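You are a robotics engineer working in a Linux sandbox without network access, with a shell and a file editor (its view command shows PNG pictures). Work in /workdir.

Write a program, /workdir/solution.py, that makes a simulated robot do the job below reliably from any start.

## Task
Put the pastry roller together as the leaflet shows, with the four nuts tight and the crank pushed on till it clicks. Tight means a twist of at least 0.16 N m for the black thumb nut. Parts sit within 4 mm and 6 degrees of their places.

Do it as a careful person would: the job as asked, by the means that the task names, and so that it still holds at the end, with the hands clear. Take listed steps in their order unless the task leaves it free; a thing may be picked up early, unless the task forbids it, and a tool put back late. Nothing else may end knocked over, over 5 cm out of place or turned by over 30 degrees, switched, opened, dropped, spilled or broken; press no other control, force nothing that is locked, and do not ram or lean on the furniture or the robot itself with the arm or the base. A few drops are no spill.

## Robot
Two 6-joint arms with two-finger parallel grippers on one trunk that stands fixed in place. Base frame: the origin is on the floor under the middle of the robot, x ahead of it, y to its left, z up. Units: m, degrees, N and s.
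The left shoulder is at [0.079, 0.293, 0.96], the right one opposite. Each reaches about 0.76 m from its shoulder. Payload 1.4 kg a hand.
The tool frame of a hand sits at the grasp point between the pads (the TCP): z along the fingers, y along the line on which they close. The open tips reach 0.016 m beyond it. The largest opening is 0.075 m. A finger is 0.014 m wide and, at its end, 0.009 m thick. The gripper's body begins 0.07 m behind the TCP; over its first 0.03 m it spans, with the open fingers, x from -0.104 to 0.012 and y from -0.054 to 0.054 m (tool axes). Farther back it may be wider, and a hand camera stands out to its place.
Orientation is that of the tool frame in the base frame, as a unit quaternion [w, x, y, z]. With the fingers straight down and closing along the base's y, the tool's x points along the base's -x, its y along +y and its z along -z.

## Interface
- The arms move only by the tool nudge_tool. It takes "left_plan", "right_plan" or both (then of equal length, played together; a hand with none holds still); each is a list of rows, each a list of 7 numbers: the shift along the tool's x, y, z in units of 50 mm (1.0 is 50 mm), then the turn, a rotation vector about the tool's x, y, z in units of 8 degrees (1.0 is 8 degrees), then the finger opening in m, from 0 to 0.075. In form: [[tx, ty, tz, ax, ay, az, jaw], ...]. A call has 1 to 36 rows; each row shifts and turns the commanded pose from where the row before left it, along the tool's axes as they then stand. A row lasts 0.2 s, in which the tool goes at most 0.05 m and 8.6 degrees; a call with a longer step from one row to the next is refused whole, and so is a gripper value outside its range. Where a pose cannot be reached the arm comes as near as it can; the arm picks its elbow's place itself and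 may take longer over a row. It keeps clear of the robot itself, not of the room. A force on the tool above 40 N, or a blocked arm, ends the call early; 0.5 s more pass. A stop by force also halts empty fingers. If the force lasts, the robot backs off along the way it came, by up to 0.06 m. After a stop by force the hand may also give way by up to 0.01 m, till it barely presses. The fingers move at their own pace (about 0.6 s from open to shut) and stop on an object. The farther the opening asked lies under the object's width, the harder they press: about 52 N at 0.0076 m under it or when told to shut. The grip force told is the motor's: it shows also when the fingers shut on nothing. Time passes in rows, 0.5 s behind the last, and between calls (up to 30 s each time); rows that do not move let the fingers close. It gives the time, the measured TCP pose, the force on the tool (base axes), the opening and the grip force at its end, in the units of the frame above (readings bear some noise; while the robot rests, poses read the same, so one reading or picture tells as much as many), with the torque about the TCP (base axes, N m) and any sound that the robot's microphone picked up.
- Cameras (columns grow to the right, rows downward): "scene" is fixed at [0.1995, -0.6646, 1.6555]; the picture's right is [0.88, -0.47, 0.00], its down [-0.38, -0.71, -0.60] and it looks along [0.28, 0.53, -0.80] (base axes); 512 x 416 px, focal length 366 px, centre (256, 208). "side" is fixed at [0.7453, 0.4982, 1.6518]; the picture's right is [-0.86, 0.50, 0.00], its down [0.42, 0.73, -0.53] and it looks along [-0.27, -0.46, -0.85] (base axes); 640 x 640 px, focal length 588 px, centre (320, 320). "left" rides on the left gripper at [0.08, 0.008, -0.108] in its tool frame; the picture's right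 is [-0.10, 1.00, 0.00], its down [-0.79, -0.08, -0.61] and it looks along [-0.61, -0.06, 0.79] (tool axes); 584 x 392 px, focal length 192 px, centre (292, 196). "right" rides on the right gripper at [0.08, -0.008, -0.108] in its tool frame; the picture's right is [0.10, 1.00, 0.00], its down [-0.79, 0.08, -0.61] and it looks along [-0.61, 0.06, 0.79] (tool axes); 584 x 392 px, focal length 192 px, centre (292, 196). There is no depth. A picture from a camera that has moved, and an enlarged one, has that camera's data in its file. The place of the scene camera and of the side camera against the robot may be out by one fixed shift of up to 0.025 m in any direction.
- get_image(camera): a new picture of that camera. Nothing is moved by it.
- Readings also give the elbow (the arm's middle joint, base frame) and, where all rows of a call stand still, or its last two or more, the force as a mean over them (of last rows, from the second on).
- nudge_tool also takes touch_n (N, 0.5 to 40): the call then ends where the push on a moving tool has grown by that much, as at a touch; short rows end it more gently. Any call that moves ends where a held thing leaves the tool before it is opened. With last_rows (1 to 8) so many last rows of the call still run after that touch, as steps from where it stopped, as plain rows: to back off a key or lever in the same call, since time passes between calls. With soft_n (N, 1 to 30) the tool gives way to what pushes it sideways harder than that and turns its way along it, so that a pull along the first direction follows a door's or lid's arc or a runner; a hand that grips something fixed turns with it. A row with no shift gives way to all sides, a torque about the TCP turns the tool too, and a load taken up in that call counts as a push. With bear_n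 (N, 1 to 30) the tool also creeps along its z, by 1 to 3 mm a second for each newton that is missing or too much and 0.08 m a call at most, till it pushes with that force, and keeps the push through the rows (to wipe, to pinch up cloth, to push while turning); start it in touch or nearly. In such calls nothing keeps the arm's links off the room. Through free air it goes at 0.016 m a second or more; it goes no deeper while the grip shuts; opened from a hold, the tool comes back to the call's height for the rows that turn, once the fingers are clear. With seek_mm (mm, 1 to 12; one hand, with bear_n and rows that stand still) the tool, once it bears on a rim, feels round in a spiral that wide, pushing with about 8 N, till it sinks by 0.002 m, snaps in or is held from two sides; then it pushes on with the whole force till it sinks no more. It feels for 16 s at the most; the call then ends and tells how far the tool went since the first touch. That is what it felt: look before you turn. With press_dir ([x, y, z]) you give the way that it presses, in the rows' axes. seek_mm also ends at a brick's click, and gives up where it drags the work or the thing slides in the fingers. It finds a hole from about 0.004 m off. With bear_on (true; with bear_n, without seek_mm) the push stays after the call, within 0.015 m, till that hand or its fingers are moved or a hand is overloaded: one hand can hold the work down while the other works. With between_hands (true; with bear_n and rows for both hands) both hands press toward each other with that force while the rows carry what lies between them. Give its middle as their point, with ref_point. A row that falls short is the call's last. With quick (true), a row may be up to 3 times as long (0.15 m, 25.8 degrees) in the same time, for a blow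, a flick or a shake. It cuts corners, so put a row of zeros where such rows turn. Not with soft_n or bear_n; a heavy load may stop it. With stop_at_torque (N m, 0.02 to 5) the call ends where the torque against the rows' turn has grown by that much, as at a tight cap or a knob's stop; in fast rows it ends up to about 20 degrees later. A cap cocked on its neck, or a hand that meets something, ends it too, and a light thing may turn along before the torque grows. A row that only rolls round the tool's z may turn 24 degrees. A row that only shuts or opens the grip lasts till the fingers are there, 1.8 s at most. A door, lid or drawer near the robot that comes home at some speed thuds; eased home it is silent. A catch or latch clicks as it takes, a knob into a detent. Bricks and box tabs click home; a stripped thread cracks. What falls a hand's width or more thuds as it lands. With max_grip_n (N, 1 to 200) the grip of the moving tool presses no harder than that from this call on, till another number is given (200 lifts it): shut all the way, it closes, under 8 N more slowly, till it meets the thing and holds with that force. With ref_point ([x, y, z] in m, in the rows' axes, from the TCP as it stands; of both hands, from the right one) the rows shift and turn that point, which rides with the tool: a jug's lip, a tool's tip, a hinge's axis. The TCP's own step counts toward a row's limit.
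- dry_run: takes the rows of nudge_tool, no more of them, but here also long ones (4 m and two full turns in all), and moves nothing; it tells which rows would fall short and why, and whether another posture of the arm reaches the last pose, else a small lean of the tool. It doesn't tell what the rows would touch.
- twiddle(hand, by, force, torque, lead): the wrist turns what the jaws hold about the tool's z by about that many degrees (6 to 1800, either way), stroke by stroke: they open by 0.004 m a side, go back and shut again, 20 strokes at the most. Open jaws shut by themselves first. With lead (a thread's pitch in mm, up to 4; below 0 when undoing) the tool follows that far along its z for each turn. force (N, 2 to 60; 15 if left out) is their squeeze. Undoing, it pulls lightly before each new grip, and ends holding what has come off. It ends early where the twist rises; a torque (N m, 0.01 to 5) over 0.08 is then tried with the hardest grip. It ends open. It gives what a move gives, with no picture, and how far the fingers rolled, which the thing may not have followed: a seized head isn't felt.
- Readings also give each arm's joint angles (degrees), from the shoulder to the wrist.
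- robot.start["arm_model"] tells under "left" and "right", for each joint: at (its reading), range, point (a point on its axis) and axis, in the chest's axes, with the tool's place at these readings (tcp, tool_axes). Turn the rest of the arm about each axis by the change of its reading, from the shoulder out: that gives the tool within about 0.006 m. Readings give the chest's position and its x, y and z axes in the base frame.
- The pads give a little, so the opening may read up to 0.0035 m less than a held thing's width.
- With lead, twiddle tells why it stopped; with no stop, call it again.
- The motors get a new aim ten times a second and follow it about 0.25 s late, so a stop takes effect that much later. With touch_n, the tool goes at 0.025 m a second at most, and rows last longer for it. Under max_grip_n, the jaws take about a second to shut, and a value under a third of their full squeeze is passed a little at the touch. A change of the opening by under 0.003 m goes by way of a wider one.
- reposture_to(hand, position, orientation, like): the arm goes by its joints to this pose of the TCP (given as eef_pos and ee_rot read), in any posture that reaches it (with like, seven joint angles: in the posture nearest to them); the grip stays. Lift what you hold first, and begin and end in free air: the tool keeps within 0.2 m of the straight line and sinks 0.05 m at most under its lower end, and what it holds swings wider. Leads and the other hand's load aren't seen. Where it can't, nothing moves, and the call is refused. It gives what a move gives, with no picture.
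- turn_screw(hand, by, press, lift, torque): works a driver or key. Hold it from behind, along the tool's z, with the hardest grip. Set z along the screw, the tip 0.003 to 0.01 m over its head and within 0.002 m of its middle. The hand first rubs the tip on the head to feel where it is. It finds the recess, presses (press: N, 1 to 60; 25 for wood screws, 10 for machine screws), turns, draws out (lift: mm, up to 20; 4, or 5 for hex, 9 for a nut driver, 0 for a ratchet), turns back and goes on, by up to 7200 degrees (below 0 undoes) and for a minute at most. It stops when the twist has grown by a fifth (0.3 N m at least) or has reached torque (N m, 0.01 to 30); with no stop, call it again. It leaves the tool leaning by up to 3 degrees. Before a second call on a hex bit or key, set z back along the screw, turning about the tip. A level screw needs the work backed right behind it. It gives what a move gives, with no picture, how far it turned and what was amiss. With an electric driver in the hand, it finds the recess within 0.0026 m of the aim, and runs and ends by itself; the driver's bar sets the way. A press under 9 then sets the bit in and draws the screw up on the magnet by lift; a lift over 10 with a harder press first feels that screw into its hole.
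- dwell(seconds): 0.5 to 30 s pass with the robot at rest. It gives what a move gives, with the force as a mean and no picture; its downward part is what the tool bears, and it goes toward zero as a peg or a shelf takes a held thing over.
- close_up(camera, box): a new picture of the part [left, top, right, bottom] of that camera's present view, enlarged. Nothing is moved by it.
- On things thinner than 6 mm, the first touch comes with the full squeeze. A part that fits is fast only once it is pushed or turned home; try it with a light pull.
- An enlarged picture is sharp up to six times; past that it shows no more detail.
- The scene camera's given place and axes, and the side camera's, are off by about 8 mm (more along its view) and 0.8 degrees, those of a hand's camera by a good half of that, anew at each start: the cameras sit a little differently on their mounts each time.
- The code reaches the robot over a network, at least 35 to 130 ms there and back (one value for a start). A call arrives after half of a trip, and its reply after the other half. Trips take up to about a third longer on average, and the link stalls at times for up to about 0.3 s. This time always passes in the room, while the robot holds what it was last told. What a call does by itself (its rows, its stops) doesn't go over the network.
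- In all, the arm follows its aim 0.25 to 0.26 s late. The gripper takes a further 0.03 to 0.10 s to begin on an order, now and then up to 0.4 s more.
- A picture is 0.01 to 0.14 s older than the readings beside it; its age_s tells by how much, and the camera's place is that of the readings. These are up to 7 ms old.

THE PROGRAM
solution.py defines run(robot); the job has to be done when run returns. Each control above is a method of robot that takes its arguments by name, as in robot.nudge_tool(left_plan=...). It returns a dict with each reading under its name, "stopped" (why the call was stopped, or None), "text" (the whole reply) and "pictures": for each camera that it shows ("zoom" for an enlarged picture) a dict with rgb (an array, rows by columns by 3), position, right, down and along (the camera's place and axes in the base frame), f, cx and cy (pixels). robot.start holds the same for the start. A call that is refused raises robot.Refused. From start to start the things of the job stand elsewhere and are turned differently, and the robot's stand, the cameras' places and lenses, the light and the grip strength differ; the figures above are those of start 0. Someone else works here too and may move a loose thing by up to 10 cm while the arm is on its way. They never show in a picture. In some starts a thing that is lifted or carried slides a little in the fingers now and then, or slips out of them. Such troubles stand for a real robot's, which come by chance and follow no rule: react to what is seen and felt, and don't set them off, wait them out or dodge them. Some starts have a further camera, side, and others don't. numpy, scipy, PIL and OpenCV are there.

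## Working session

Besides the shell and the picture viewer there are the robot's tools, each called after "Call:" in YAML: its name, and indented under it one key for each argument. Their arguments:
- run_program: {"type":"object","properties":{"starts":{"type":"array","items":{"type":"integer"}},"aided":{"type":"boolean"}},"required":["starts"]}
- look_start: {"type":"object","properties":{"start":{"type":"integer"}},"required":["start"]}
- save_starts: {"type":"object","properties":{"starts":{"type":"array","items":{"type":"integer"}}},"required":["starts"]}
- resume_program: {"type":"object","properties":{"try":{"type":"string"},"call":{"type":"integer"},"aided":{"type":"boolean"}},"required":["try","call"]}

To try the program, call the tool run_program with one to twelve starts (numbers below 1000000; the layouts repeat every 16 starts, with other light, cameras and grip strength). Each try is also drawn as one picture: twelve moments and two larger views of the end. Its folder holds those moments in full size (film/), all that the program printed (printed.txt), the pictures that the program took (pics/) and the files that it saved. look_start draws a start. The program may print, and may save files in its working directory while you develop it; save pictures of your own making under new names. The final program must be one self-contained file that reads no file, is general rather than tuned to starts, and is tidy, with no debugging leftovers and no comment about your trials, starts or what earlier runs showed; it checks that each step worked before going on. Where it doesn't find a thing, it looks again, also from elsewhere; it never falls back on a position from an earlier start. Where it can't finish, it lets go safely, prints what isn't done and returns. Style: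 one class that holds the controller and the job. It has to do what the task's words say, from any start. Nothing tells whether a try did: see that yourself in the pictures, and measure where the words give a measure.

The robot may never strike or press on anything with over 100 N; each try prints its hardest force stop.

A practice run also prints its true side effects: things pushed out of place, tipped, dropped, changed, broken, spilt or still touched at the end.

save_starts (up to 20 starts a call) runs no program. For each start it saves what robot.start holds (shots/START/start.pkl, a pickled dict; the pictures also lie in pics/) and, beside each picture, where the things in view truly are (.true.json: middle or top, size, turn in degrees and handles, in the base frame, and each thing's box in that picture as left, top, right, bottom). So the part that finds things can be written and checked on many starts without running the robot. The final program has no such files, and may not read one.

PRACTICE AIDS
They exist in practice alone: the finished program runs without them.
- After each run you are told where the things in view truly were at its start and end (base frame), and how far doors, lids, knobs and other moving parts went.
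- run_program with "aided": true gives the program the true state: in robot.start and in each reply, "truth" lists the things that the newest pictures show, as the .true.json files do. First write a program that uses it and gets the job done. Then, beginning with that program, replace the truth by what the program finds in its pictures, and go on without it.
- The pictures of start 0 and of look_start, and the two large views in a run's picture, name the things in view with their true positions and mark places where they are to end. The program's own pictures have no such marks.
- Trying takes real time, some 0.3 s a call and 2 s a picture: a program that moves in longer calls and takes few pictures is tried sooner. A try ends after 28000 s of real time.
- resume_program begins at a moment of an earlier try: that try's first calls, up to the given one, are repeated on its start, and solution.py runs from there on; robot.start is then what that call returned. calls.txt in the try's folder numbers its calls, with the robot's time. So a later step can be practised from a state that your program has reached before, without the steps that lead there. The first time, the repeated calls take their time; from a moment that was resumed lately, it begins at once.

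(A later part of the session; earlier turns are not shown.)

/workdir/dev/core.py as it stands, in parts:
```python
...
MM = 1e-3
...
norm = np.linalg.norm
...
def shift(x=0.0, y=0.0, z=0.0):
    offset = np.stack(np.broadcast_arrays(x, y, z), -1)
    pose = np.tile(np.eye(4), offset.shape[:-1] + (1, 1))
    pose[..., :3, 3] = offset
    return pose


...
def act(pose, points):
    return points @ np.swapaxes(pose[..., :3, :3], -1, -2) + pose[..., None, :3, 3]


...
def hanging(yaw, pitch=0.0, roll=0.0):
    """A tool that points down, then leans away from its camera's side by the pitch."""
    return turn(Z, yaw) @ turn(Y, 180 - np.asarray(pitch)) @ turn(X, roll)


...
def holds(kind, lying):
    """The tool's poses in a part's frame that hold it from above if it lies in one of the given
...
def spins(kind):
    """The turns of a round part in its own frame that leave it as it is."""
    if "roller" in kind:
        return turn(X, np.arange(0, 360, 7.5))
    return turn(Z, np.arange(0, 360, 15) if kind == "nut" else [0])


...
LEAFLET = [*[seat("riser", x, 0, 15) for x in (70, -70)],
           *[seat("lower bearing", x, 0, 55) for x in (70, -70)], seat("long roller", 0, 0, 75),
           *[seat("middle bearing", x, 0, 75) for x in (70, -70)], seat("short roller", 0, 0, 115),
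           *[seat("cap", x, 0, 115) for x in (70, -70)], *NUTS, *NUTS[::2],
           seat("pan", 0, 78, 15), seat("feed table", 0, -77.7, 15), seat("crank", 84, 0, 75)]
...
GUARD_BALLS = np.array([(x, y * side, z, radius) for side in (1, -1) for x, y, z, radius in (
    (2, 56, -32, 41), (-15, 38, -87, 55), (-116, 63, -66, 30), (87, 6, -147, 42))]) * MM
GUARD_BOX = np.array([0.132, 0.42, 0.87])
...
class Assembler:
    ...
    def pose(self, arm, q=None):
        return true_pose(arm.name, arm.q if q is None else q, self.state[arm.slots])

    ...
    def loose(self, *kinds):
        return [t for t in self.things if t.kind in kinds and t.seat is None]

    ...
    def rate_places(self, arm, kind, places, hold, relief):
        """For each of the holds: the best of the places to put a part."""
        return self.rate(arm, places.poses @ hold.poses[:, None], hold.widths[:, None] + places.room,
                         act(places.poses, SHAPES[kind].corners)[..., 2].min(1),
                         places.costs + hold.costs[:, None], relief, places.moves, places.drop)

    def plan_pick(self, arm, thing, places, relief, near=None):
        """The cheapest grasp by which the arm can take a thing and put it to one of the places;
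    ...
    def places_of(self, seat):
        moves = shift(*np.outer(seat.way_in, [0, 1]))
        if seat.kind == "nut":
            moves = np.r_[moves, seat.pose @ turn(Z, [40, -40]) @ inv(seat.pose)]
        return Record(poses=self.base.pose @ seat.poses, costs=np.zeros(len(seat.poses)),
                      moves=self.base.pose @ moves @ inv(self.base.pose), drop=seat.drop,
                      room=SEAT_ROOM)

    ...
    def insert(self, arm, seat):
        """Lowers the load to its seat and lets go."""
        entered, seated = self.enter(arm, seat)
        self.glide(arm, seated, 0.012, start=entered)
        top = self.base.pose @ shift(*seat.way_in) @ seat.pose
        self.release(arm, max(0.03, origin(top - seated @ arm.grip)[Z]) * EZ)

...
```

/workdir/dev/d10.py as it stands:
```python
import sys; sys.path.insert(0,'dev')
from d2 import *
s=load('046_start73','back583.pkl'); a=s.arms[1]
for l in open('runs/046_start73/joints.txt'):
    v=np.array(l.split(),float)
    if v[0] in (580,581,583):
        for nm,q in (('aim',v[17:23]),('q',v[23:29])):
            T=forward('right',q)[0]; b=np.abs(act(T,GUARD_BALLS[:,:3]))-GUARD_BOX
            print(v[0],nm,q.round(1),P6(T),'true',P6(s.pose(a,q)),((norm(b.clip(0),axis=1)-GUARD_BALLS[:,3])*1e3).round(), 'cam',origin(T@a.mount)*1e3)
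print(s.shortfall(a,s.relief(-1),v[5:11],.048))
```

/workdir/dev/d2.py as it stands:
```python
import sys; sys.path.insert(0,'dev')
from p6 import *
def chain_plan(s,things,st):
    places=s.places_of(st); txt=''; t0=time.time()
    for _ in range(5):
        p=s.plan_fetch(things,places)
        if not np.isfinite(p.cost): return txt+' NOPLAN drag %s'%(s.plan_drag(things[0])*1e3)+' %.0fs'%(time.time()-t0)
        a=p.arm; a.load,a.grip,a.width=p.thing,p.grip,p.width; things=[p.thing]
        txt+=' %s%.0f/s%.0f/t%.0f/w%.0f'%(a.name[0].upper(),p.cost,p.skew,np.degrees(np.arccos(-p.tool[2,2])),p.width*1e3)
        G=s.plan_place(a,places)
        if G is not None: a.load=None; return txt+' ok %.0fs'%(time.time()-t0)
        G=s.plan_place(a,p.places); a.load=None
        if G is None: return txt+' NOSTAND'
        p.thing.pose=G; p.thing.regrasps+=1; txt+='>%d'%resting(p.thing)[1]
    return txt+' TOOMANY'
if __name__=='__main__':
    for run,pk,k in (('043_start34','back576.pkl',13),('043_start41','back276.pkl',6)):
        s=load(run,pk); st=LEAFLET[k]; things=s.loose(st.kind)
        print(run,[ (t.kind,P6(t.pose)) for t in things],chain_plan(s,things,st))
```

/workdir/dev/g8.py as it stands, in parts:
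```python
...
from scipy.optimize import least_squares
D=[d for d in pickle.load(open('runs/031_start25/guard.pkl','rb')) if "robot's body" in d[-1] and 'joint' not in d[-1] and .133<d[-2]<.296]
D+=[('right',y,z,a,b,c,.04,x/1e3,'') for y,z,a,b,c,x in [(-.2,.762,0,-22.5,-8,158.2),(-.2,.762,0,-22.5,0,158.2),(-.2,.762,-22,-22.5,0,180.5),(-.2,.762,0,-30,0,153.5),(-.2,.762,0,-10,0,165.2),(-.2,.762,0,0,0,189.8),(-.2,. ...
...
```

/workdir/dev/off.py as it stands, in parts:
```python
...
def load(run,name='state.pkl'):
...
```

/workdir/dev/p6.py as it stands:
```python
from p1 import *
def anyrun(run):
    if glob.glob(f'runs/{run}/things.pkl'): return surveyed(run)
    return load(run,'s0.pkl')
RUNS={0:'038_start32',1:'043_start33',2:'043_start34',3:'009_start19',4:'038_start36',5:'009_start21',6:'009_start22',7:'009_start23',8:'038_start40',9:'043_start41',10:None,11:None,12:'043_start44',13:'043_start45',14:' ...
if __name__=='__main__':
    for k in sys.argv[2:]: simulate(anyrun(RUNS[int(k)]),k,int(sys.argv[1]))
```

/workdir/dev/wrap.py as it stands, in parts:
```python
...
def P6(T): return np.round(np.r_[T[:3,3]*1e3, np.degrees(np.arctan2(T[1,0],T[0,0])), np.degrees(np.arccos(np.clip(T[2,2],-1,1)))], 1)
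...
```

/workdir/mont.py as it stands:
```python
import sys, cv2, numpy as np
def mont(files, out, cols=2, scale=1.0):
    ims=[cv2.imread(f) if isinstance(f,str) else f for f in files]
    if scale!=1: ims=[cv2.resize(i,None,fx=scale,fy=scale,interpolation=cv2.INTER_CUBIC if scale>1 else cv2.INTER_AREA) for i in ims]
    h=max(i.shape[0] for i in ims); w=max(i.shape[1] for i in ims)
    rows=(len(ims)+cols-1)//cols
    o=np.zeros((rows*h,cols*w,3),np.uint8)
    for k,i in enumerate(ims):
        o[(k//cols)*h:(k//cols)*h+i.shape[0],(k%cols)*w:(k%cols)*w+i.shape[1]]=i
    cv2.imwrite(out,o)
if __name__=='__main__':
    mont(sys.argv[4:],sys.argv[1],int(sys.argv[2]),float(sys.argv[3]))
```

```bash
cd /workdir; cat src/c_vis.py
```

```text
# -------------------------------------------------------------------------------------- vision
# A picture has rgb, f, centre, the camera's pose, and the planes of the solids that block its view.

def planes_at(body, pose):
    return body.planes @ inv(pose)


def hidden(planes, eye, points):
    """Which points lie behind or deep inside one of the solids."""
    if not len(planes) or not len(points):
        return np.zeros(len(points), bool)
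    rate = (planes[..., :3].reshape(-1, 3) @ (points - eye).T).reshape(len(planes), 12, -1)
    rate[np.abs(rate) < 1e-12] = 1e-12
    t = -(planes[..., :3] @ eye + planes[..., 3] + 0.4 * MM)[..., None] / rate
    enter, leave = np.where(rate < 0, t, 0).max(1), np.where(rate > 0, t, 1).min(1)
    return (enter < leave).any(0)


def project(picture, points):
    local = (points - origin(picture.pose)) @ picture.pose[:3, :3]
    return local[..., :2] / np.maximum(local[..., 2:], 0.01) * picture.f + picture.centre


def inside(picture, pixels, border=3):
    return ((pixels > border) & (pixels < np.array(picture.rgb.shape[1::-1]) - 1 - border)).all(-1)


def outline(body, pose, picture):
    """The points and tangents of the edges that face the camera, in the body's own frame."""
    eye, edges = origin(inv(pose) @ picture.pose), body.edges
    sight, tangent, radius = eye - edges[:, :3], edges[:, 3:6], edges[:, 12:]
    across = np.cross(tangent, sight)
    sine = np.clip(np.abs(radius) / (norm(across, axis=1, keepdims=True) + 1e-9), 0, 0.99)
    across, sight = unit(across), unit(sight)
    points = (edges[:, :3] + across * radius * np.sqrt(1 - sine ** 2)
              + np.cross(across, tangent) * np.abs(radius) * sine)
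    faces = (sight[:, None] * edges[:, 6:12].reshape(-1, 2, 3)).sum(2)
    facing = (faces.max(1) > 0.08) & (faces.min(1) < (0.1 if body.rounded else 2))
    seen = (facing | (radius[:, 0] != 0)) & (np.abs((sight * tangent).sum(1)) < 0.97)
    seen[seen] = ~hidden(body.planes, eye, points[seen])
    return points[seen], tangent[seen]


def in_view(picture, points, blocks=None):
    seen = inside(picture, project(picture, points))
    blocks = picture.blocks if blocks is None else np.concatenate([picture.blocks, blocks])
    seen[seen] = ~hidden(blocks, origin(picture.pose), points[seen])
    return seen


def painted(body, pose, picture):
    """The spots of paint that face the camera."""
    sight = unit(origin(inv(pose) @ picture.pose) - body.paint[:, :3])
    paint = body.paint[(sight * body.paint[:, 3:6]).sum(1) > 0.2]
    return paint[:, :3], paint[:, 6].astype(int)


def sample(image, pixels):
    pixels = pixels.astype(np.float32)
    return cv2.remap(image, pixels[..., 0], pixels[..., 1], cv2.INTER_LINEAR,
                     borderMode=cv2.BORDER_REPLICATE)


def edges_near(picture, pixels, tangents, reach):
    """The offsets and strengths of the strongest picture edges across each model edge."""
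    stride = max(1.0, reach / 12)
    steps = np.arange(-np.ceil(reach / stride) - 2, np.ceil(reach / stride) + 3) * stride
    across = pixels[:, None] + steps[:, None] * (tangents[:, ::-1] * [-1, 1])[:, None]
    colours = sum(sample(picture.smooth, across + k * tangents[:, None])
                  for k in (-1.5, 0, 1.5)) / 3
    slope = norm(colours[:, 2:] - colours[:, :-2], axis=2) / (norm(colours[:, 1:-1], axis=2) + 60)
    before, here, after = slope[:, :-2], slope[:, 1:-1], slope[:, 2:]
    peak = np.where((here > before) & (here >= after) & (here > 0.02), here, 0)
    bend = np.minimum(before - 2 * here + after, -1e-6)
    offsets = steps[2:-2] + stride * np.clip(0.5 * (before - after) / bend, -0.5, 0.5)
    best = np.argsort(-peak, 1)[:, :4]
    peak = np.take_along_axis(peak, best, 1)
    return np.take_along_axis(offsets, best, 1), peak ** 2 / (peak ** 2 + 0.07 ** 2)


def fit(body, pose, pictures, covariance, widths, blocks=None, mean=None):
    """Moves a body till its edges lie on those of the pictures.

    The widths (mm) are the ever narrower bands in which edges are looked for.  Gives the pose, the
    share of the edges that were found, the share that was in view, and the pictures' information.
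    """
    mean, stiffness = pose if mean is None else mean, inv(covariance)
    found = Record(pose=pose, score=0.0, share=0.0, information=np.zeros((6, 6)))
    for width in widths:
        bands, found.share = [], 0.0
        for picture in pictures:
            points, tangents = outline(body, pose, picture)
            seen = in_view(picture, act(pose, points), blocks)
            if seen.sum() < 8:
                continue
            found.share = max(found.share, seen.mean())
            points, tangents = points[seen], tangents[seen]
            pixels = project(picture, act(pose, points))
            along = unit(project(picture, act(pose, points + tangents * MM)) - pixels)
            depth = np.median(act(inv(picture.pose) @ pose, points)[:, 2])
            sigma = max(0.8, width * MM * picture.f / depth)
            offsets, strength = edges_near(picture, pixels, along, 2.5 * sigma + 1)
            across = along[:, ::-1] * [-1, 1]
            bands.append((picture, points, across, (pixels * across).sum(1)[:, None] + offsets,
                          strength, sigma))
        if not bands:
            return found
        for _ in range(4):
            information, pull, support = np.zeros((6, 6)), np.zeros(6), []
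            for picture, points, across, goals, strength, sigma in bands:
                to_camera = inv(picture.pose) @ pose
                local = act(to_camera, points)
                miss = goals - (project(picture, act(pose, points)) * across).sum(1)[:, None]
                votes = strength * np.exp(-0.5 * (miss / sigma) ** 2)
                total = votes.sum(1)
                weight = total / (total + 0.1) / sigma ** 2 / 3
                slope = np.c_[across, -(across * local[:, :2]).sum(1) / local[:, 2]]
                slope = picture.f / local[:, 2:] * slope @ to_camera[:3, :3]
                slope = np.c_[slope, np.radians(np.cross(points, slope))]
                information += slope.T @ (slope * weight[:, None])
                pull += slope.T @ (weight * (votes * miss).sum(1) / (total + 1e-12))
                support.append(votes.max(1))
            pull += stiffness @ untwist(inv(pose) @ mean)
            pose = pose @ twist(np.linalg.solve(information + stiffness, pull))
        found.pose, found.score, found.information = pose, np.concatenate(support).mean(), information
    return found


def locate(body, pose, picture, covariance, blocks):
    """The best of several fits that begin as far around the pose as its covariance suggests."""
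    best, deviations = None, np.linalg.cholesky(covariance).T
    for step in np.r_[np.zeros((1, 6)), deviations, -deviations]:
        if best and norm(act(twist(step), body.corners) - body.corners, axis=1).max() < 2.5 * MM:
            continue
        found = fit(body, pose @ twist(step), [picture], covariance, (3.5, 2, 1.2, 0.7, 0.45),
                    blocks, pose)
        if best is None or found.score > best.score + 0.01:
            best = found
    best.merit = best.score * (0.65 + 0.35 * colour_match(body, best.pose, picture, blocks))
    return best


def colour_maps(picture):
    """How much each pixel looks like each of the parts' colours."""
    if picture.colours is None:
        rgb = picture.smooth / picture.white + 4
        r, g, b = np.moveaxis(rgb, -1, 0)
        bright = rgb.max(-1) / np.percentile(rgb.max(-1), 70)
        pale = rgb.min(-1) / rgb.max(-1)
        rough = cv2.blur(np.abs(bright - cv2.blur(bright, (9, 9))), (11, 11))
        picture.colours = np.stack([
            ramp(g / r, 1.08, 1.3) * ramp(g / b, 0.9, 1.05),
            ramp(g / r - b / g, 0.1, 0.25) * ramp(g / r, 0.5, 0.6) * ramp(g / r, 1.25, 1.1),
            ramp(pale, 0.65, 0.78) * ramp(bright, 0.6, 0.95),
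            ramp(r / g, 1.7, 2.1),
            ramp(bright, 0.7, 0.45) * ramp(pale, 0.55, 0.7),
            ramp(pale, 0.5, 0.7),
            ramp(pale, 0.5, 0.7) * ramp(rough, 0.015, 0.045),
            ramp(b / r, 0.7, 1.0)]).astype(np.float32)
    return picture.colours


def colour_match(body, pose, picture, blocks=None):
    points, colours = painted(body, pose, picture)
    seen = in_view(picture, act(pose, points), blocks)
    if not seen.any():
        return 0.0
    u, v = project(picture, act(pose, points[seen])).round().astype(int).T
    return float(colour_maps(picture)[colours[seen], v, u].mean())


def edge_maps(picture, reach):
    """For eight directions: how strong an edge of that direction lies near each pixel."""
    level = norm(picture.smooth, axis=2) + 60
    dx, dy = (cv2.Sobel(picture.smooth, cv2.CV_32F, *order, ksize=1) for order in ((1, 0), (0, 1)))
    xx, xy, yy = (cv2.GaussianBlur((a * b).sum(2) / level ** 2, (0, 0), 0.8)
                  for a, b in ((dx, dx), (dx, dy), (dy, dy)))
    power, direction = np.hypot(xx - yy, 2 * xy), np.arctan2(2 * xy, xx - yy)
    strength = power / (power + 0.08 ** 2)
    disc = cv2.getStructuringElement(cv2.MORPH_ELLIPSE, (2 * max(1, round(reach / 2)) + 1,) * 2)
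    maps = [strength * ramp(-np.cos(direction - k * np.pi / 4), 0.3, 0.9) for k in range(8)]
    return np.stack([cv2.GaussianBlur(cv2.dilate(m.astype(np.float32), disc), (0, 0), reach / 3)
                     for m in maps])


def open_view(picture):
    """Which pixels the hand leaves free."""
    height, width = picture.rgb.shape[:2]
    v, u = grid(np.arange(2, height, 4), np.arange(2, width, 4))
    rays = np.c_[(np.c_[u, v] - picture.centre) / picture.f, np.ones(len(u))]
    free = ~hidden(picture.blocks, origin(picture.pose), act(picture.pose, rays))
    free = free.reshape(len(range(2, height, 4)), -1).astype(np.uint8)
    return cv2.resize(cv2.erode(free, None), (width, height), interpolation=cv2.INTER_NEAREST) > 0


def sweep(body, rest, picture, area, count):
    """The best few poses of a body that rests as given, anywhere in the area (x0, x1, y0, y1)."""
    grain, colours = body.grain * MM, colour_maps(picture)
    anchor = act(rest, np.array([body.anchor[:3]]) * MM)[0]
    places = np.stack(grid(np.arange(*area[:2], grain), np.arange(*area[2:], grain), anchor[2:]), 1)
    places = places[inside(picture, project(picture, places))]
    u, v = project(picture, places).astype(int).T
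    places = places[cv2.blur(colours[body.anchor[3]], (5, 5))[v, u] > 0.35]
    places = places[in_view(picture, places)]
    if not len(places):
        return []
    depth = np.median(norm(places - origin(picture.pose), axis=1))
    free = open_view(picture)
    edges = np.where(free, edge_maps(picture, max(2.0, grain * picture.f / depth)), 0.3)
    edges, colours = (np.pad(maps, ((0, 0), (1, 1), (1, 1)))
                      for maps in (edges, np.where(free, colours, 0.3)))
    size = norm(act(rest, body.corners)[:, :2] - anchor[:2], axis=1).max()
    period = body.period if abs(rest[2, 2]) > 0.9 else 360
    yaws = np.linspace(0, period, 1 + int(np.radians(period) * size / grain / 1.5), endpoint=False)
    poses = turn(Z, yaws) @ shift(*-anchor) @ rest
    scores = np.zeros((len(places), len(yaws)))
    cells = np.unique(np.floor(places[:, :2] / 0.14), axis=0, return_inverse=True)[1].ravel()
    sketch = Record(**{**vars(body), "edges": body.edges[::len(body.edges) // 110 + 1]})

    def gather(maps, layers, points, where):
        u, v = np.moveaxis(project(picture, where[:, None] + points) + 1.5, -1, 0).astype(int)
        return maps[layers, v.clip(0, maps.shape[1] - 1), u.clip(0, maps.shape[2] - 1)].mean(1)

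    for cell in range(cells.max() + 1):
        members = np.flatnonzero(cells == cell)
        middle = places[members].mean(0)
        for k, pose in enumerate(poses):
            if k % (1 + len(poses) // 30) == 0:
                points, tangents = outline(sketch, shift(*middle) @ pose, picture)
                dabs, hues = painted(body, shift(*middle) @ pose, picture)
            marks, ahead = act(pose, points), act(pose, points + tangents * MM)
            du, dv = (project(picture, middle + ahead) - project(picture, middle + marks)).T
            bins = np.round(np.arctan2(dv, du) * 8 / np.pi).astype(int) % 8
            few = slice(None, None, len(marks) // 10 + 1)
            likely = members[gather(edges, bins[few], marks[few], places[members]) > 0.2]
            if len(likely):
                scores[likely, k] = (gather(edges, bins, marks, places[likely])
                                     * (0.3 + gather(colours, hues, act(pose, dabs), places[likely])))
    best = []
    while len(best) < count and scores.max() > 0.3:
        i, k = np.unravel_index(scores.argmax(), scores.shape)
        best.append(shift(*places[i]) @ poses[k])
        near = norm(places - places[i], axis=1) < max(0.02, 0.45 * min(size, 0.08))
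        alike = np.abs((yaws - yaws[k] + period / 2) % max(period, 1) - period / 2) < 35
        scores[np.ix_(near, alike)] = 0
    return best
```

```bash
cd /workdir; export OMP_NUM_THREADS=1; python3 dev/d10.py; dev/L 046_start73 545 640 "settle|base "; cat dev/g7.py | head -50
```

```text
580.0 aim [ 29.7  11.7 142.5  33.1  -4.6  18.6] [ 187.5 -195.8  792.8 -169.   171.4] true [ 191.9 -202.2  793.3 -165.3  172.4] [  7.  21. 136.  39.  28.  35. 160.  39.] cam [ 128.61 -221.36  904.26]
580.0 q [ 29.9  11.6 142.1  33.1  -4.6  18.6] [ 190.1 -193.7  793.6 -168.8  171.8] true [ 194.4 -200.2  794.1 -165.1  172.9] [  9.  23. 138.  39.  30.  37. 162.  39.] cam [ 130.4  -219.95  904.51]
581.0 aim [ 29.3  18.5 144.4  24.5  -5.2  17.8] [ 186.5 -196.5  762.7 -168.7  171. ] true [ 191.1 -202.9  763.3 -164.9  172.2] [  6.  20. 135.   9.  27.  35. 159.   9.] cam [ 128.46 -223.51  874.35]
581.0 q [ 30.   16.6 143.8  24.1  -4.9  18.1] [ 196.5 -189.1  767.8 -168.1  173.4] true [ 200.9 -195.5  768.4 -164.4  175. ] [ 14.  26. 142.  11.  36.  41. 167.  10.] cam [ 133.59 -218.73  876.1 ]
583.0 aim [ 28.9   9.5 141.3  37.9  -5.2  18.5] [ 184.6 -197.9  806.5 -169.8  169.9] true [ 188.9 -204.4  806.9 -166.   170.9] [  6.  24. 136.  54.  25.  36. 157.  54.] cam [ 128.3  -222.43  919.6 ]
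583.0 q [ 29.1   9.9 141.5  37.7  -5.   18.3] [ 182.9 -199.3  804.9 -169.4  169.6] true [ 187.2 -205.8  805.3 -165.7  170.6] [  4.  22. 134.  53.  24.  34. 156.  53.] cam [ 127.28 -223.52  918.35]
[0.08 0.1  0.12 0.16]
[567 1128] search nut 12 [432. -360.5 737. 0. 4.1] 0.54 [620.4 -402.8 757.9 11.6 96.7] 0.34
[573 1150] search nut 3 [430. -361.8 741.6 -0. 2.1] 0.69
[573 1150] REFIND nut [331.8 -324.8 883.1 -153.2 0.7] -> [430.2 -361.5 739.2 0. 3.4] 
[573 1150] STEP 12 nut
[576 1177] sight nut pic 576 merit 0.59 score 0.74 share 0.14 moved [-3.4 0.5 1.4 0. -0. 0. ] FAILED
[578 1179] sight nut pic 578 merit 0.51 score 0.78 share 1.00 moved [-3.1 -1.1 2.2 -0. -0.3 0. ] 
[579 1182] PICK nut right cost 12.6 skew 0 gap 48 tool [193.8 -200.5 763.9 -165. 172.8] grip [1.1 0.3 22.9]
[581 1185] glide True off [7.1 5. 4.6 -0.6 -2.2 -0.6] F [-0.3, 0.5, 3.3]
[583 1187] glide True off [-6.6 -5.2 -3.6 0.4 2.2 0.6] F [-1.2, 0.2, 0.0]
[583 1187] SETBACK the fingers did not close on the nut
[591 1198] search nut 3 [193. -201.1 746. 0. 0.7] 0.33
[617 1235] search nut 12 [192.9 -200. 743.2 0. 0.9] 0.50 [619.7 -401.7 758. 12.5 98. ] 0.33 [621.4 -362.1 761.3 -6.6 84.9] 0.33
[623 1257] search nut 3 [192.7 -200.6 744.3 0. 0.8] 0.36
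[629 1271] search nut 3 [622.2 -384.9 756. 174.8 89. ] 0.41
[635 1285] search nut 3 [622. -389.2 754.2 169.8 92.6] 0.36
def run(robot):
    a=Assembler(robot); rng=np.random.default_rng(1); out=[]; whys=set()
    import re
    while len(out)<170:
        arm=a.arms[rng.integers(2)]; start=forward(arm.name,arm.q)[0]
        y,z,yaw,pitch,roll=rng.uniform([-.45,.755,-110,-35,-25],[.45,.9,110,35,25])
        if rng.random()<.5: z=rng.uniform(.755,.79)
        gap=rng.choice([.01,.04,.07])
        R=hanging(yaw,pitch,roll); xs=np.linspace(.13,.31,10)
        if leeway(backward(arm.name,shift(xs,y,z)@R)).min()<3: continue
        lo,hi=.13,.30; why=''
        for it in range(7):
            x=(lo+hi)/2; goal=shift(x,y,z)@R; mid=shift(.31,y,z)@R; up=shift(.33,y,.95)@R
            rows=[np.r_[untwist(inv(p)@g)/np.repeat([.05,8],3),gap].tolist() for p,g in ((start,up),(up,mid),(mid,goal))]
            r=robot.dry_run(**{arm.name+'_plan':rows}); t=r['text']
            if 'every row is in reach' not in t: lo=x; why=t
            else: hi=x
        out.append((arm.name,y,z,yaw,pitch,roll,gap,hi,why))
    pickle.dump(out,open('guard.pkl','wb'))
```

```bash
cd /workdir; export OMP_NUM_THREADS=1; cat dev/g8.py; cat > dev/g9.py <<'E'
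import sys; sys.path.insert(0,'dev')
from off import *
out=pickle.load(open('runs/031_start25/guard.pkl','rb'))
R=[]
for name,y,z,yaw,pitch,roll,gap,x,why in out:
    T=shift(x,y,z)@hanging(yaw,pitch,roll)
    b=np.abs(act(T,GUARD_BALLS[:,:3]))-GUARD_BOX
    d=(norm(b.clip(0),axis=1)-GUARD_BALLS[:,3])*1e3
    R.append((d.min(),d.argmin(),x,z,yaw,gap,why[:90].replace('\n',' ')))
for r in sorted(R): print('%.1f ball %d x %.3f z %.3f yaw %.0f gap %.2f'%r[:6],r[6][30:])
E
python3 dev/g9.py | awk 'NR%3==0 || NR>150'
```

```text
from off import *
from scipy.optimize import least_squares
D=[d for d in pickle.load(open('runs/031_start25/guard.pkl','rb')) if "robot's body" in d[-1] and 'joint' not in d[-1] and .133<d[-2]<.296]
D+=[('right',y,z,a,b,c,.04,x/1e3,'') for y,z,a,b,c,x in [(-.2,.762,0,-22.5,-8,158.2),(-.2,.762,0,-22.5,0,158.2),(-.2,.762,-22,-22.5,0,180.5),(-.2,.762,0,-30,0,153.5),(-.2,.762,0,-10,0,165.2),(-.2,.762,0,0,0,189.8),(-.2,.762,-45,-15,16,195.7),(-.2,.762,90,0,0,227.3),(-.07,.78,90,0,0,227.3),(-.07,.8,80,15,0,229.7),(-.07,.8,80,-15,0,223.8),(-.07,.76,0,-22,0,157),(-.4,.76,0,-22,0,158.2)]]
T=np.array([shift(d[7],d[1],d[2])@hanging(*d[3:6]) for d in D]); gap=np.array([d[6] for d in D]); print(len(T))
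def dist(p,box):
    b=np.abs(p)-box; return norm(b.clip(0),axis=-1)+np.minimum(b.max(-1),0)
g=(dist(act(T,GUARD_BALLS[:,:3]),GUARD_BOX)-GUARD_BALLS[:,3]).min(1); print('old',np.percentile(g*1e3,[0,5,25,50,75,95,100]))
# true hand skin against a box
for box in ([.14,.42,.86],[.14,.42,.88],[.14,.42,.84]):
  for nm,sl in (('all',slice(None)),):
    pts=hand_skin(gap); pts=pts[:,(pts[0,:,0]<.02)]; d=dist(act(T,pts),np.array(box)).min(1); print(box,np.percentile(d*1e3,[0,5,25,50,75,95,100]))
rng=np.random.default_rng(0)
for K,sym in ((3,0),(4,0),(3,1),(4,1),(5,1)):
  best=None
  def model(p):
    B=p[3:].reshape(K,4).copy()
    if not sym: B[:,1]=0
    B=np.r_[B,B*[1,-1,1,1]]*MM
    return (dist(act(T,B[:,:3]),p[:3]*MM)-B[:,3]).min(1)/MM
  for t in range(40):
    p0=np.r_[150,420,860,np.c_[rng.uniform(-90,30,K),rng.uniform(0,40,K),rng.uniform(-200,0,K),rng.uniform(30,70,K)].ravel()]
    r=least_squares(lambda p:np.r_[model(p),.01*(p-p0)],p0,loss='soft_l1',f_scale=2,max_nfev=60)
    if best is None or r.cost<best.cost: best=r
  print(K,sym,best.x[:3],best.x[3:].reshape(K,4).round(0).tolist(),np.percentile(model(best.x),[0,5,25,50,75,95,100]))
-21.4 ball 3 x 0.300 z 0.769 yaw 1 gap 0.04 ow 2, 3 (row 2: the arm would meet the robot's body; short b
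-17.8 ball 3 x 0.300 z 0.774 yaw -6 gap 0.07 ow 2, 3 (row 2: the arm would meet the robot's body; short b
-14.4 ball 0 x 0.218 z 0.855 yaw 90 gap 0.07 w 3 (row 3: the arm would meet the robot's body; short by 0.
-12.4 ball 0 x 0.171 z 0.764 yaw 10 gap 0.04 w 3 (row 3: the arm would meet the robot's body; short by 0.
-11.4 ball 4 x 0.204 z 0.856 yaw -46 gap 0.07 ow 3 (row 3: the arm would meet the robot's body; short by 0
-8.9 ball 7 x 0.300 z 0.772 yaw 5 gap 0.04 w 3 (row 3: the arm would meet the robot's body; short by 0.
-7.9 ball 5 x 0.184 z 0.836 yaw -3 gap 0.01 w 3 (row 3: the arm would meet the robot's body; short by 0.
-7.2 ball 3 x 0.204 z 0.789 yaw 14 gap 0.01 ow 3 (row 3: the arm would meet the robot's body; short by 0
-7.0 ball 2 x 0.226 z 0.863 yaw 99 gap 0.07 ow 3 (row 3: the arm would meet the robot's body; short by 0
-6.0 ball 0 x 0.203 z 0.777 yaw 53 gap 0.01 w 3 (row 3: the arm would meet the robot's body; short by 0.
-5.3 ball 7 x 0.256 z 0.768 yaw -35 gap 0.01 w 3 (row 3: the arm would meet the robot's body; short by 0.
-5.0 ball 0 x 0.204 z 0.881 yaw 81 gap 0.01 ow 3 (row 3: the arm would meet the robot's body; short by 0
-4.7 ball 7 x 0.218 z 0.770 yaw -52 gap 0.04 w 3 (row 3: the arm would meet the robot's body; short by 0.
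-4.3 ball 1 x 0.220 z 0.788 yaw 20 gap 0.07 ow 3 (row 3: the arm would meet the robot's body; short by 0
-4.1 ball 4 x 0.224 z 0.787 yaw -81 gap 0.01 w 3 (row 3: the arm would meet the robot's body; short by 0.
-3.9 ball 3 x 0.300 z 0.791 yaw 7 gap 0.04 w 1, 2 (row 1: joint 4 at its end (1 is at the shoulder); sh
-3.9 ball 7 x 0.300 z 0.768 yaw -17 gap 0.07 w 1, 2, 3 (row 1: the arm would meet the other arm; short by
-3.7 ball 1 x 0.244 z 0.788 yaw 76 gap 0.07 ow 3 (row 3: the arm would meet the robot's body; short by 0
-3.6 ball 1 x 0.142 z 0.808 yaw -67 gap 0.01 ow 3 (row 3: the arm would meet the robot's body; short by 0
-3.3 ball 1 x 0.231 z 0.844 yaw 48 gap 0.01 ow 3 (row 3: the arm would meet the robot's body; short by 0
-3.2 ball 7 x 0.228 z 0.788 yaw -58 gap 0.01 w 3 (row 3: the arm would meet the robot's body; short by 0.
-3.0 ball 4 x 0.211 z 0.758 yaw -58 gap 0.04 w 3 (row 3: the arm would meet the robot's body; short by 0.
-2.9 ball 4 x 0.227 z 0.822 yaw -69 gap 0.04 w 3 (row 3: the arm would meet the robot's body; short by 0.
-2.6 ball 5 x 0.260 z 0.830 yaw -104 gap 0.07 ow 3 (row 3: the arm would meet the robot's body; short by 0
-2.5 ball 4 x 0.183 z 0.783 yaw -16 gap 0.01 w 3 (row 3: the arm would meet the robot's body; short by 0.
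-2.4 ball 0 x 0.206 z 0.779 yaw 48 gap 0.04 ow 3 (row 3: the arm would meet the robot's body; short by 0
-2.2 ball 1 x 0.188 z 0.786 yaw 10 gap 0.01 w 3 (row 3: the arm would meet the robot's body; short by 0.
-2.0 ball 1 x 0.242 z 0.761 yaw 98 gap 0.01 w 3 (row 3: the arm would meet the robot's body; short by 0.
-1.9 ball 0 x 0.200 z 0.893 yaw 71 gap 0.04 w 3 (row 3: the arm would meet the robot's body; short by 0.
-1.7 ball 6 x 0.232 z 0.780 yaw -97 gap 0.04 w 3 (row 3: the arm would meet the robot's body; short by 0.
-1.2 ball 2 x 0.236 z 0.760 yaw 107 gap 0.07 ow 3 (row 3: the arm would meet the robot's body; short by 0
-0.7 ball 2 x 0.234 z 0.798 yaw 101 gap 0.07 ow 3 (row 3: the arm would meet the robot's body; short by 0
-0.0 ball 5 x 0.151 z 0.784 yaw 25 gap 0.04 w 3 (row 3: the arm would meet the robot's body; short by 0.
1.4 ball 5 x 0.220 z 0.788 yaw -27 gap 0.01 w 3 (row 3: the arm would meet the robot's body; short by 0.
1.9 ball 4 x 0.227 z 0.777 yaw -59 gap 0.04 w 3 (row 3: the arm would meet the robot's body; short by 0.
4.0 ball 0 x 0.214 z 0.893 yaw 65 gap 0.04 w 3 (row 3: the arm would meet the robot's body; short by 0.
5.0 ball 0 x 0.204 z 0.867 yaw 49 gap 0.04 ow 3 (row 3: the arm would meet the robot's body; short by 0
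11.3 ball 4 x 0.204 z 0.866 yaw -57 gap 0.01 ow 3 (row 3: the arm would meet the robot's body; short by 0
12.3 ball 4 x 0.131 z 0.896 yaw -103 gap 0.01 
15.5 ball 4 x 0.131 z 0.893 yaw 52 gap 0.07 
23.4 ball 4 x 0.224 z 0.876 yaw -31 gap 0.07 w 3 (row 3: the arm would meet the robot's body; short by 0.
27.3 ball 0 x 0.207 z 0.842 yaw 7 gap 0.07 ow 3 (row 3: the arm would meet the robot's body; short by 0
35.3 ball 7 x 0.300 z 0.762 yaw -73 gap 0.04 w 1, 2, 3 (row 1: the arm would meet the other arm; short by
67.4 ball 2 x 0.300 z 0.780 yaw 103 gap 0.07 ow 1, 2 (row 1: joint 4 at its end (1 is at the shoulder); s
72.9 ball 3 x 0.300 z 0.757 yaw 3 gap 0.01 w 1 (row 1: joint 4 at its end (1 is at the shoulder); short
84.7 ball 4 x 0.300 z 0.822 yaw -96 gap 0.01 w 1 (row 1: joint 4 at its end (1 is at the shoulder); short
87.0 ball 0 x 0.300 z 0.775 yaw 65 gap 0.01 ow 1 (row 1: joint 4 at its end (1 is at the shoulder); shor
89.7 ball 4 x 0.300 z 0.809 yaw -81 gap 0.04 w 1, 2 (row 1: joint 4 at its end (1 is at the shoulder); sh
96.1 ball 0 x 0.300 z 0.783 yaw 67 gap 0.07 w 1 (row 1: joint 4 at its end (1 is at the shoulder); short
101.9 ball 4 x 0.300 z 0.838 yaw -25 gap 0.04 w 1, 2 (row 1: joint 4 at its end (1 is at the shoulder); sh
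102.6 ball 3 x 0.300 z 0.758 yaw 10 gap 0.01 ow 1, 2 (row 1: joint 4 at its end (1 is at the shoulder); s
103.5 ball 4 x 0.300 z 0.818 yaw -50 gap 0.01 w 1 (row 1: joint 4 at its end (1 is at the shoulder); short
103.6 ball 4 x 0.300 z 0.758 yaw -41 gap 0.01 w 1 (row 1: joint 4 at its end (1 is at the shoulder); short
104.6 ball 3 x 0.300 z 0.793 yaw -0 gap 0.07 ow 1, 2 (row 1: joint 4 at its end (1 is at the shoulder); s
108.0 ball 4 x 0.300 z 0.785 yaw -36 gap 0.01 w 1 (row 1: joint 4 at its end (1 is at the shoulder); short
108.7 ball 4 x 0.300 z 0.890 yaw -45 gap 0.07 ow 1 (row 1: joint 4 at its end (1 is at the shoulder); shor
109.5 ball 4 x 0.300 z 0.772 yaw -23 gap 0.04 w 1 (row 1: joint 4 at its end (1 is at the shoulder); short
110.6 ball 3 x 0.300 z 0.836 yaw -0 gap 0.01 ow 1, 2 (row 1: joint 4 at its end (1 is at the shoulder); s
111.4 ball 4 x 0.300 z 0.891 yaw -106 gap 0.01 w 1 (row 1: joint 4 at its end (1 is at the shoulder); short
114.2 ball 3 x 0.300 z 0.766 yaw -13 gap 0.07 ow 1, 2 (row 1: joint 4 at its end (1 is at the shoulder); s
114.3 ball 4 x 0.300 z 0.785 yaw -34 gap 0.01 ow 1, 2 (row 1: joint 4 at its end (1 is at the shoulder); s
118.9 ball 4 x 0.300 z 0.756 yaw -16 gap 0.04 ow 1 (row 1: joint 4 at its end (1 is at the shoulder); shor
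119.5 ball 0 x 0.300 z 0.862 yaw 19 gap 0.04 w 1 (row 1: joint 4 at its end (1 is at the shoulder); short
125.2 ball 7 x 0.300 z 0.794 yaw -10 gap 0.01 ow 1 (row 1: joint 4 at its end (1 is at the shoulder); shor
130.9 ball 4 x 0.300 z 0.896 yaw -3 gap 0.01 ow 1 (row 1: joint 4 at its end (1 is at the shoulder); shor
131.7 ball 4 x 0.300 z 0.766 yaw -22 gap 0.04 ow 1, 2 (row 1: joint 4 at its end (1 is at the shoulder); s
136.2 ball 4 x 0.300 z 0.845 yaw 5 gap 0.07 ow 1, 2 (row 1: joint 4 at its end (1 is at the shoulder); s
138.3 ball 0 x 0.300 z 0.873 yaw 15 gap 0.01 ow 1, 2 (row 1: joint 4 at its end (1 is at the shoulder); s
142.7 ball 0 x 0.300 z 0.771 yaw 27 gap 0.04 w 1, 2 (row 1: joint 4 at its end (1 is at the shoulder); sh
145.4 ball 0 x 0.300 z 0.788 yaw 23 gap 0.07 w 1, 2 (row 1: joint 4 at its end (1 is at the shoulder); sh
```

```bash
cd /workdir; export OMP_NUM_THREADS=1; cat dev/d2.py; cat dev/p1.py; cat dev/ed.py; cat > dev/d11.py <<'E'
import sys; sys.path.insert(0,'dev')
from d2 import *
for run in sys.argv[1:]:
  s=load(run,'s18.pkl'); st=LEAFLET[18]; t=s.loose('crank')[0]; print(run,P6(s.base.pose),P6(t.pose))
  relief=s.relief(-1)
  hold=holds(t.kind,t.pose@spins(t.kind))
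  for dx,room in ((0,10),(2,4),(2,0),(5,4),(5,0)):
    pl=s.places_of(st); pl.room=room*MM; pl.poses=s.base.pose@shift(dx*MM)@st.poses
    for arm in s.arms:
        on=s.rate_places(arm,t.kind,pl,hold,relief).costs
        p=s.plan_pick(arm,t,pl,relief)
        print('  ',dx,room,arm.name,'onward',np.isfinite(on).sum(),'%.1f'%on.min(), 'pick %.1f'%p.cost, getattr(p,'width',0))
E
python3 dev/d11.py 046_start72 046_start64 046_start77 046_start66
```

```text
import sys; sys.path.insert(0,'dev')
from p6 import *
def chain_plan(s,things,st):
    places=s.places_of(st); txt=''; t0=time.time()
    for _ in range(5):
        p=s.plan_fetch(things,places)
        if not np.isfinite(p.cost): return txt+' NOPLAN drag %s'%(s.plan_drag(things[0])*1e3)+' %.0fs'%(time.time()-t0)
        a=p.arm; a.load,a.grip,a.width=p.thing,p.grip,p.width; things=[p.thing]
        txt+=' %s%.0f/s%.0f/t%.0f/w%.0f'%(a.name[0].upper(),p.cost,p.skew,np.degrees(np.arccos(-p.tool[2,2])),p.width*1e3)
        G=s.plan_place(a,places)
        if G is not None: a.load=None; return txt+' ok %.0fs'%(time.time()-t0)
        G=s.plan_place(a,p.places); a.load=None
        if G is None: return txt+' NOSTAND'
        p.thing.pose=G; p.thing.regrasps+=1; txt+='>%d'%resting(p.thing)[1]
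    return txt+' TOOMANY'
if __name__=='__main__':
    for run,pk,k in (('043_start34','back576.pkl',13),('043_start41','back276.pkl',6)):
        s=load(run,pk); st=LEAFLET[k]; things=s.loose(st.kind)
        print(run,[ (t.kind,P6(t.pose)) for t in things],chain_plan(s,things,st))
from off import *
def surveyed(run):
    d=pickle.load(open(f'runs/{run}/state.pkl','rb')); s=Assembler(Fake()); s.state,s.doubt=d['state'],d['doubt']
    for a,b in zip(s.arms,d['arms']): a.mount=b['mount']
    s.things=[thing_at(t['kind'],t['pose']) for t in pickle.load(open(f'runs/{run}/things.pkl','rb'))]; s.base=s.things[0]
    for t in sorted([t for t in s.things if t.kind=='short roller'],key=lambda t:t.pose[0,3])[:1]: t.kind='long roller'; t.body=SHAPES[t.kind]
    level=np.zeros(MAP_SIZE,np.uint8); corners=np.concatenate([act(t.pose,t.body.corners) for t in s.things])[:,1::-1]
    s.level=cv2.fillConvexPoly(level,cv2.convexHull(np.round((corners-MAP_CORNER[::-1])/CELL).astype(np.int32)),1)>0
    return s
def simulate(s,name,first=0):
    out=[]; t00=time.time()
    for k,st in enumerate(LEAFLET[:14]+LEAFLET[16:]):
        places=s.places_of(st); txt=st.kind[:4]+':'; things=s.loose(st.kind)
        if not things: out.append(txt+'NONE'); continue
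        thing=things[0]
        for _ in range(4*(k>=first)):
            p=s.plan_fetch(things,places)
            if not np.isfinite(p.cost): txt+=' NOPLAN'+str([list(map(int,P6(t.pose)[[0,1,3]])) for t in things]); break
            a=p.arm; a.load,a.grip,a.width=p.thing,p.grip,p.width; things=[p.thing]; thing=p.thing
            txt+=' %s%.0f/s%.0f/t%.0f/w%.0f'%(a.name[0].upper(),p.cost,p.skew,np.degrees(np.arccos(-p.tool[2,2])),p.width*1e3)
            G=s.plan_place(a,places)
            if G is not None:
                txt+=' t%.0f'%(np.degrees(np.arccos(-(G@inv(a.grip))[2,2])))
                if st.kind=='nut':
                    txt+=' %d'%(3*len(s.stroke(a,thing,shift(z=.008)@st.pose,a.grip[None])[0])); a.load=None
                    grips=inv(shift(z=12.5*MM)@hanging(0,np.array([0,10,-10,20,-20,30,-30]))@shift(z=-PAD))
                    for b in s.arms: ps,g=s.stroke(b,thing,st.pose,grips); txt+=' %s%d@%.0f'%(b.name[0],3*len(ps),np.degrees(np.arccos(-g[2,2])))
                a.load=None; break
            G=s.plan_place(a,p.places); a.load=None
            if G is None: txt+=' NOSTAND'; break
            p.thing.pose=G
        thing.seat=st.pose; thing.pose=s.base.pose@st.pose
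        if k>=first: out.append(txt)
    print(name,'%.0fs'%(time.time()-t00),'base',P6(s.base.pose)[[0,1,3]],' | '.join(out),flush=True)
if __name__=='__main__':
  for run in sys.argv[2:]: simulate(surveyed(run),run[4:],int(sys.argv[1]))
def sub(f,a,b,n=1):
    f='/workdir/'+f; s=open(f).read(); assert s.count(a)>=1,(f,a); assert n==0 or s.count(a)==1,('many',f,a); open(f,'w').write(s.replace(a,b))
def span(f,a,b,new):
    f='/workdir/'+f; s=open(f).read(); i=s.index(a); j=s.index(b,i+1) if b else len(s); open(f,'w').write(s[:i]+new+s[j:])
046_start72 [ 364.2 -265.3  742.9   87.     0. ] [ 442.3 -610.7  761.8  -90.5    3.7]
   0 10 left onward 0 inf pick inf 0
   0 10 right onward 0 inf pick inf 0
   2 4 left onward 2 9.7 pick inf 0.051000000000000004
   2 4 right onward 3 8.7 pick inf 0.051000000000000004
   2 0 left onward 4 9.6 pick inf 0.051000000000000004
   2 0 right onward 7 8.6 pick inf 0.051000000000000004
   5 4 left onward 5 9.4 pick inf 0.051000000000000004
   5 4 right onward 13 8.6 pick 29.4 0.0256
   5 0 left onward 11 9.4 pick inf 0.051000000000000004
   5 0 right onward 19 3.9 pick 28.2 0.0256
046_start64 [ 415.9 -151.8  740.6  172.8    0. ] [ 557.  -500.4  758.4  -80.3    3. ]
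   0 10 left onward 5 10.0 pick inf 0.051000000000000004
   0 10 right onward 47 5.2 pick inf 0.051000000000000004
   2 4 left onward 27 4.4 pick inf 0.051000000000000004
   2 4 right onward 52 4.0 pick inf 0.051000000000000004
   2 0 left onward 28 4.4 pick inf 0.051000000000000004
   2 0 right onward 56 4.0 pick inf 0.051000000000000004
   5 4 left onward 29 4.4 pick inf 0.051000000000000004
   5 4 right onward 56 4.0 pick inf 0.051000000000000004
   5 0 left onward 33 4.4 pick inf 0.051000000000000004
   5 0 right onward 59 2.7 pick 20.4 0.051000000000000004
046_start77 [ 419.3 -181.   740.2   27.9    0. ] [ 438.3 -560.2  755.6  -88.4    3.2]
   0 10 left onward 7 11.9 pick inf 0.051000000000000004
   0 10 right onward 6 13.3 pick 17.4 0.051000000000000004
   2 4 left onward 11 9.0 pick inf 0.051000000000000004
   2 4 right onward 2 13.6 pick 17.8 0.051000000000000004
   2 0 left onward 11 9.0 pick inf 0.051000000000000004
   2 0 right onward 2 13.6 pick 17.8 0.051000000000000004
   5 4 left onward 13 6.9 pick inf 0.051000000000000004
   5 4 right onward 0 inf pick inf 0
   5 0 left onward 16 6.7 pick inf 0.051000000000000004
   5 0 right onward 0 inf pick inf 0
046_start66 [ 424.9 -123.9  742.3  -76.8    0. ] [ 494.4 -459.5  758.7  -90.1    3.4]
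   0 10 left onward 0 inf pick inf 0
   0 10 right onward 16 9.1 pick 14.1 0.051000000000000004
   2 4 left onward 0 inf pick inf 0
   2 4 right onward 37 4.2 pick 14.2 0.051000000000000004
   2 0 left onward 0 inf pick inf 0
   2 0 right onward 39 4.1 pick 14.2 0.051000000000000004
   5 4 left onward 0 inf pick inf 0
   5 4 right onward 43 4.0 pick 14.2 0.051000000000000004
   5 0 left onward 0 inf pick inf 0
   5 0 right onward 46 3.7 pick 14.2 0.051000000000000004
```

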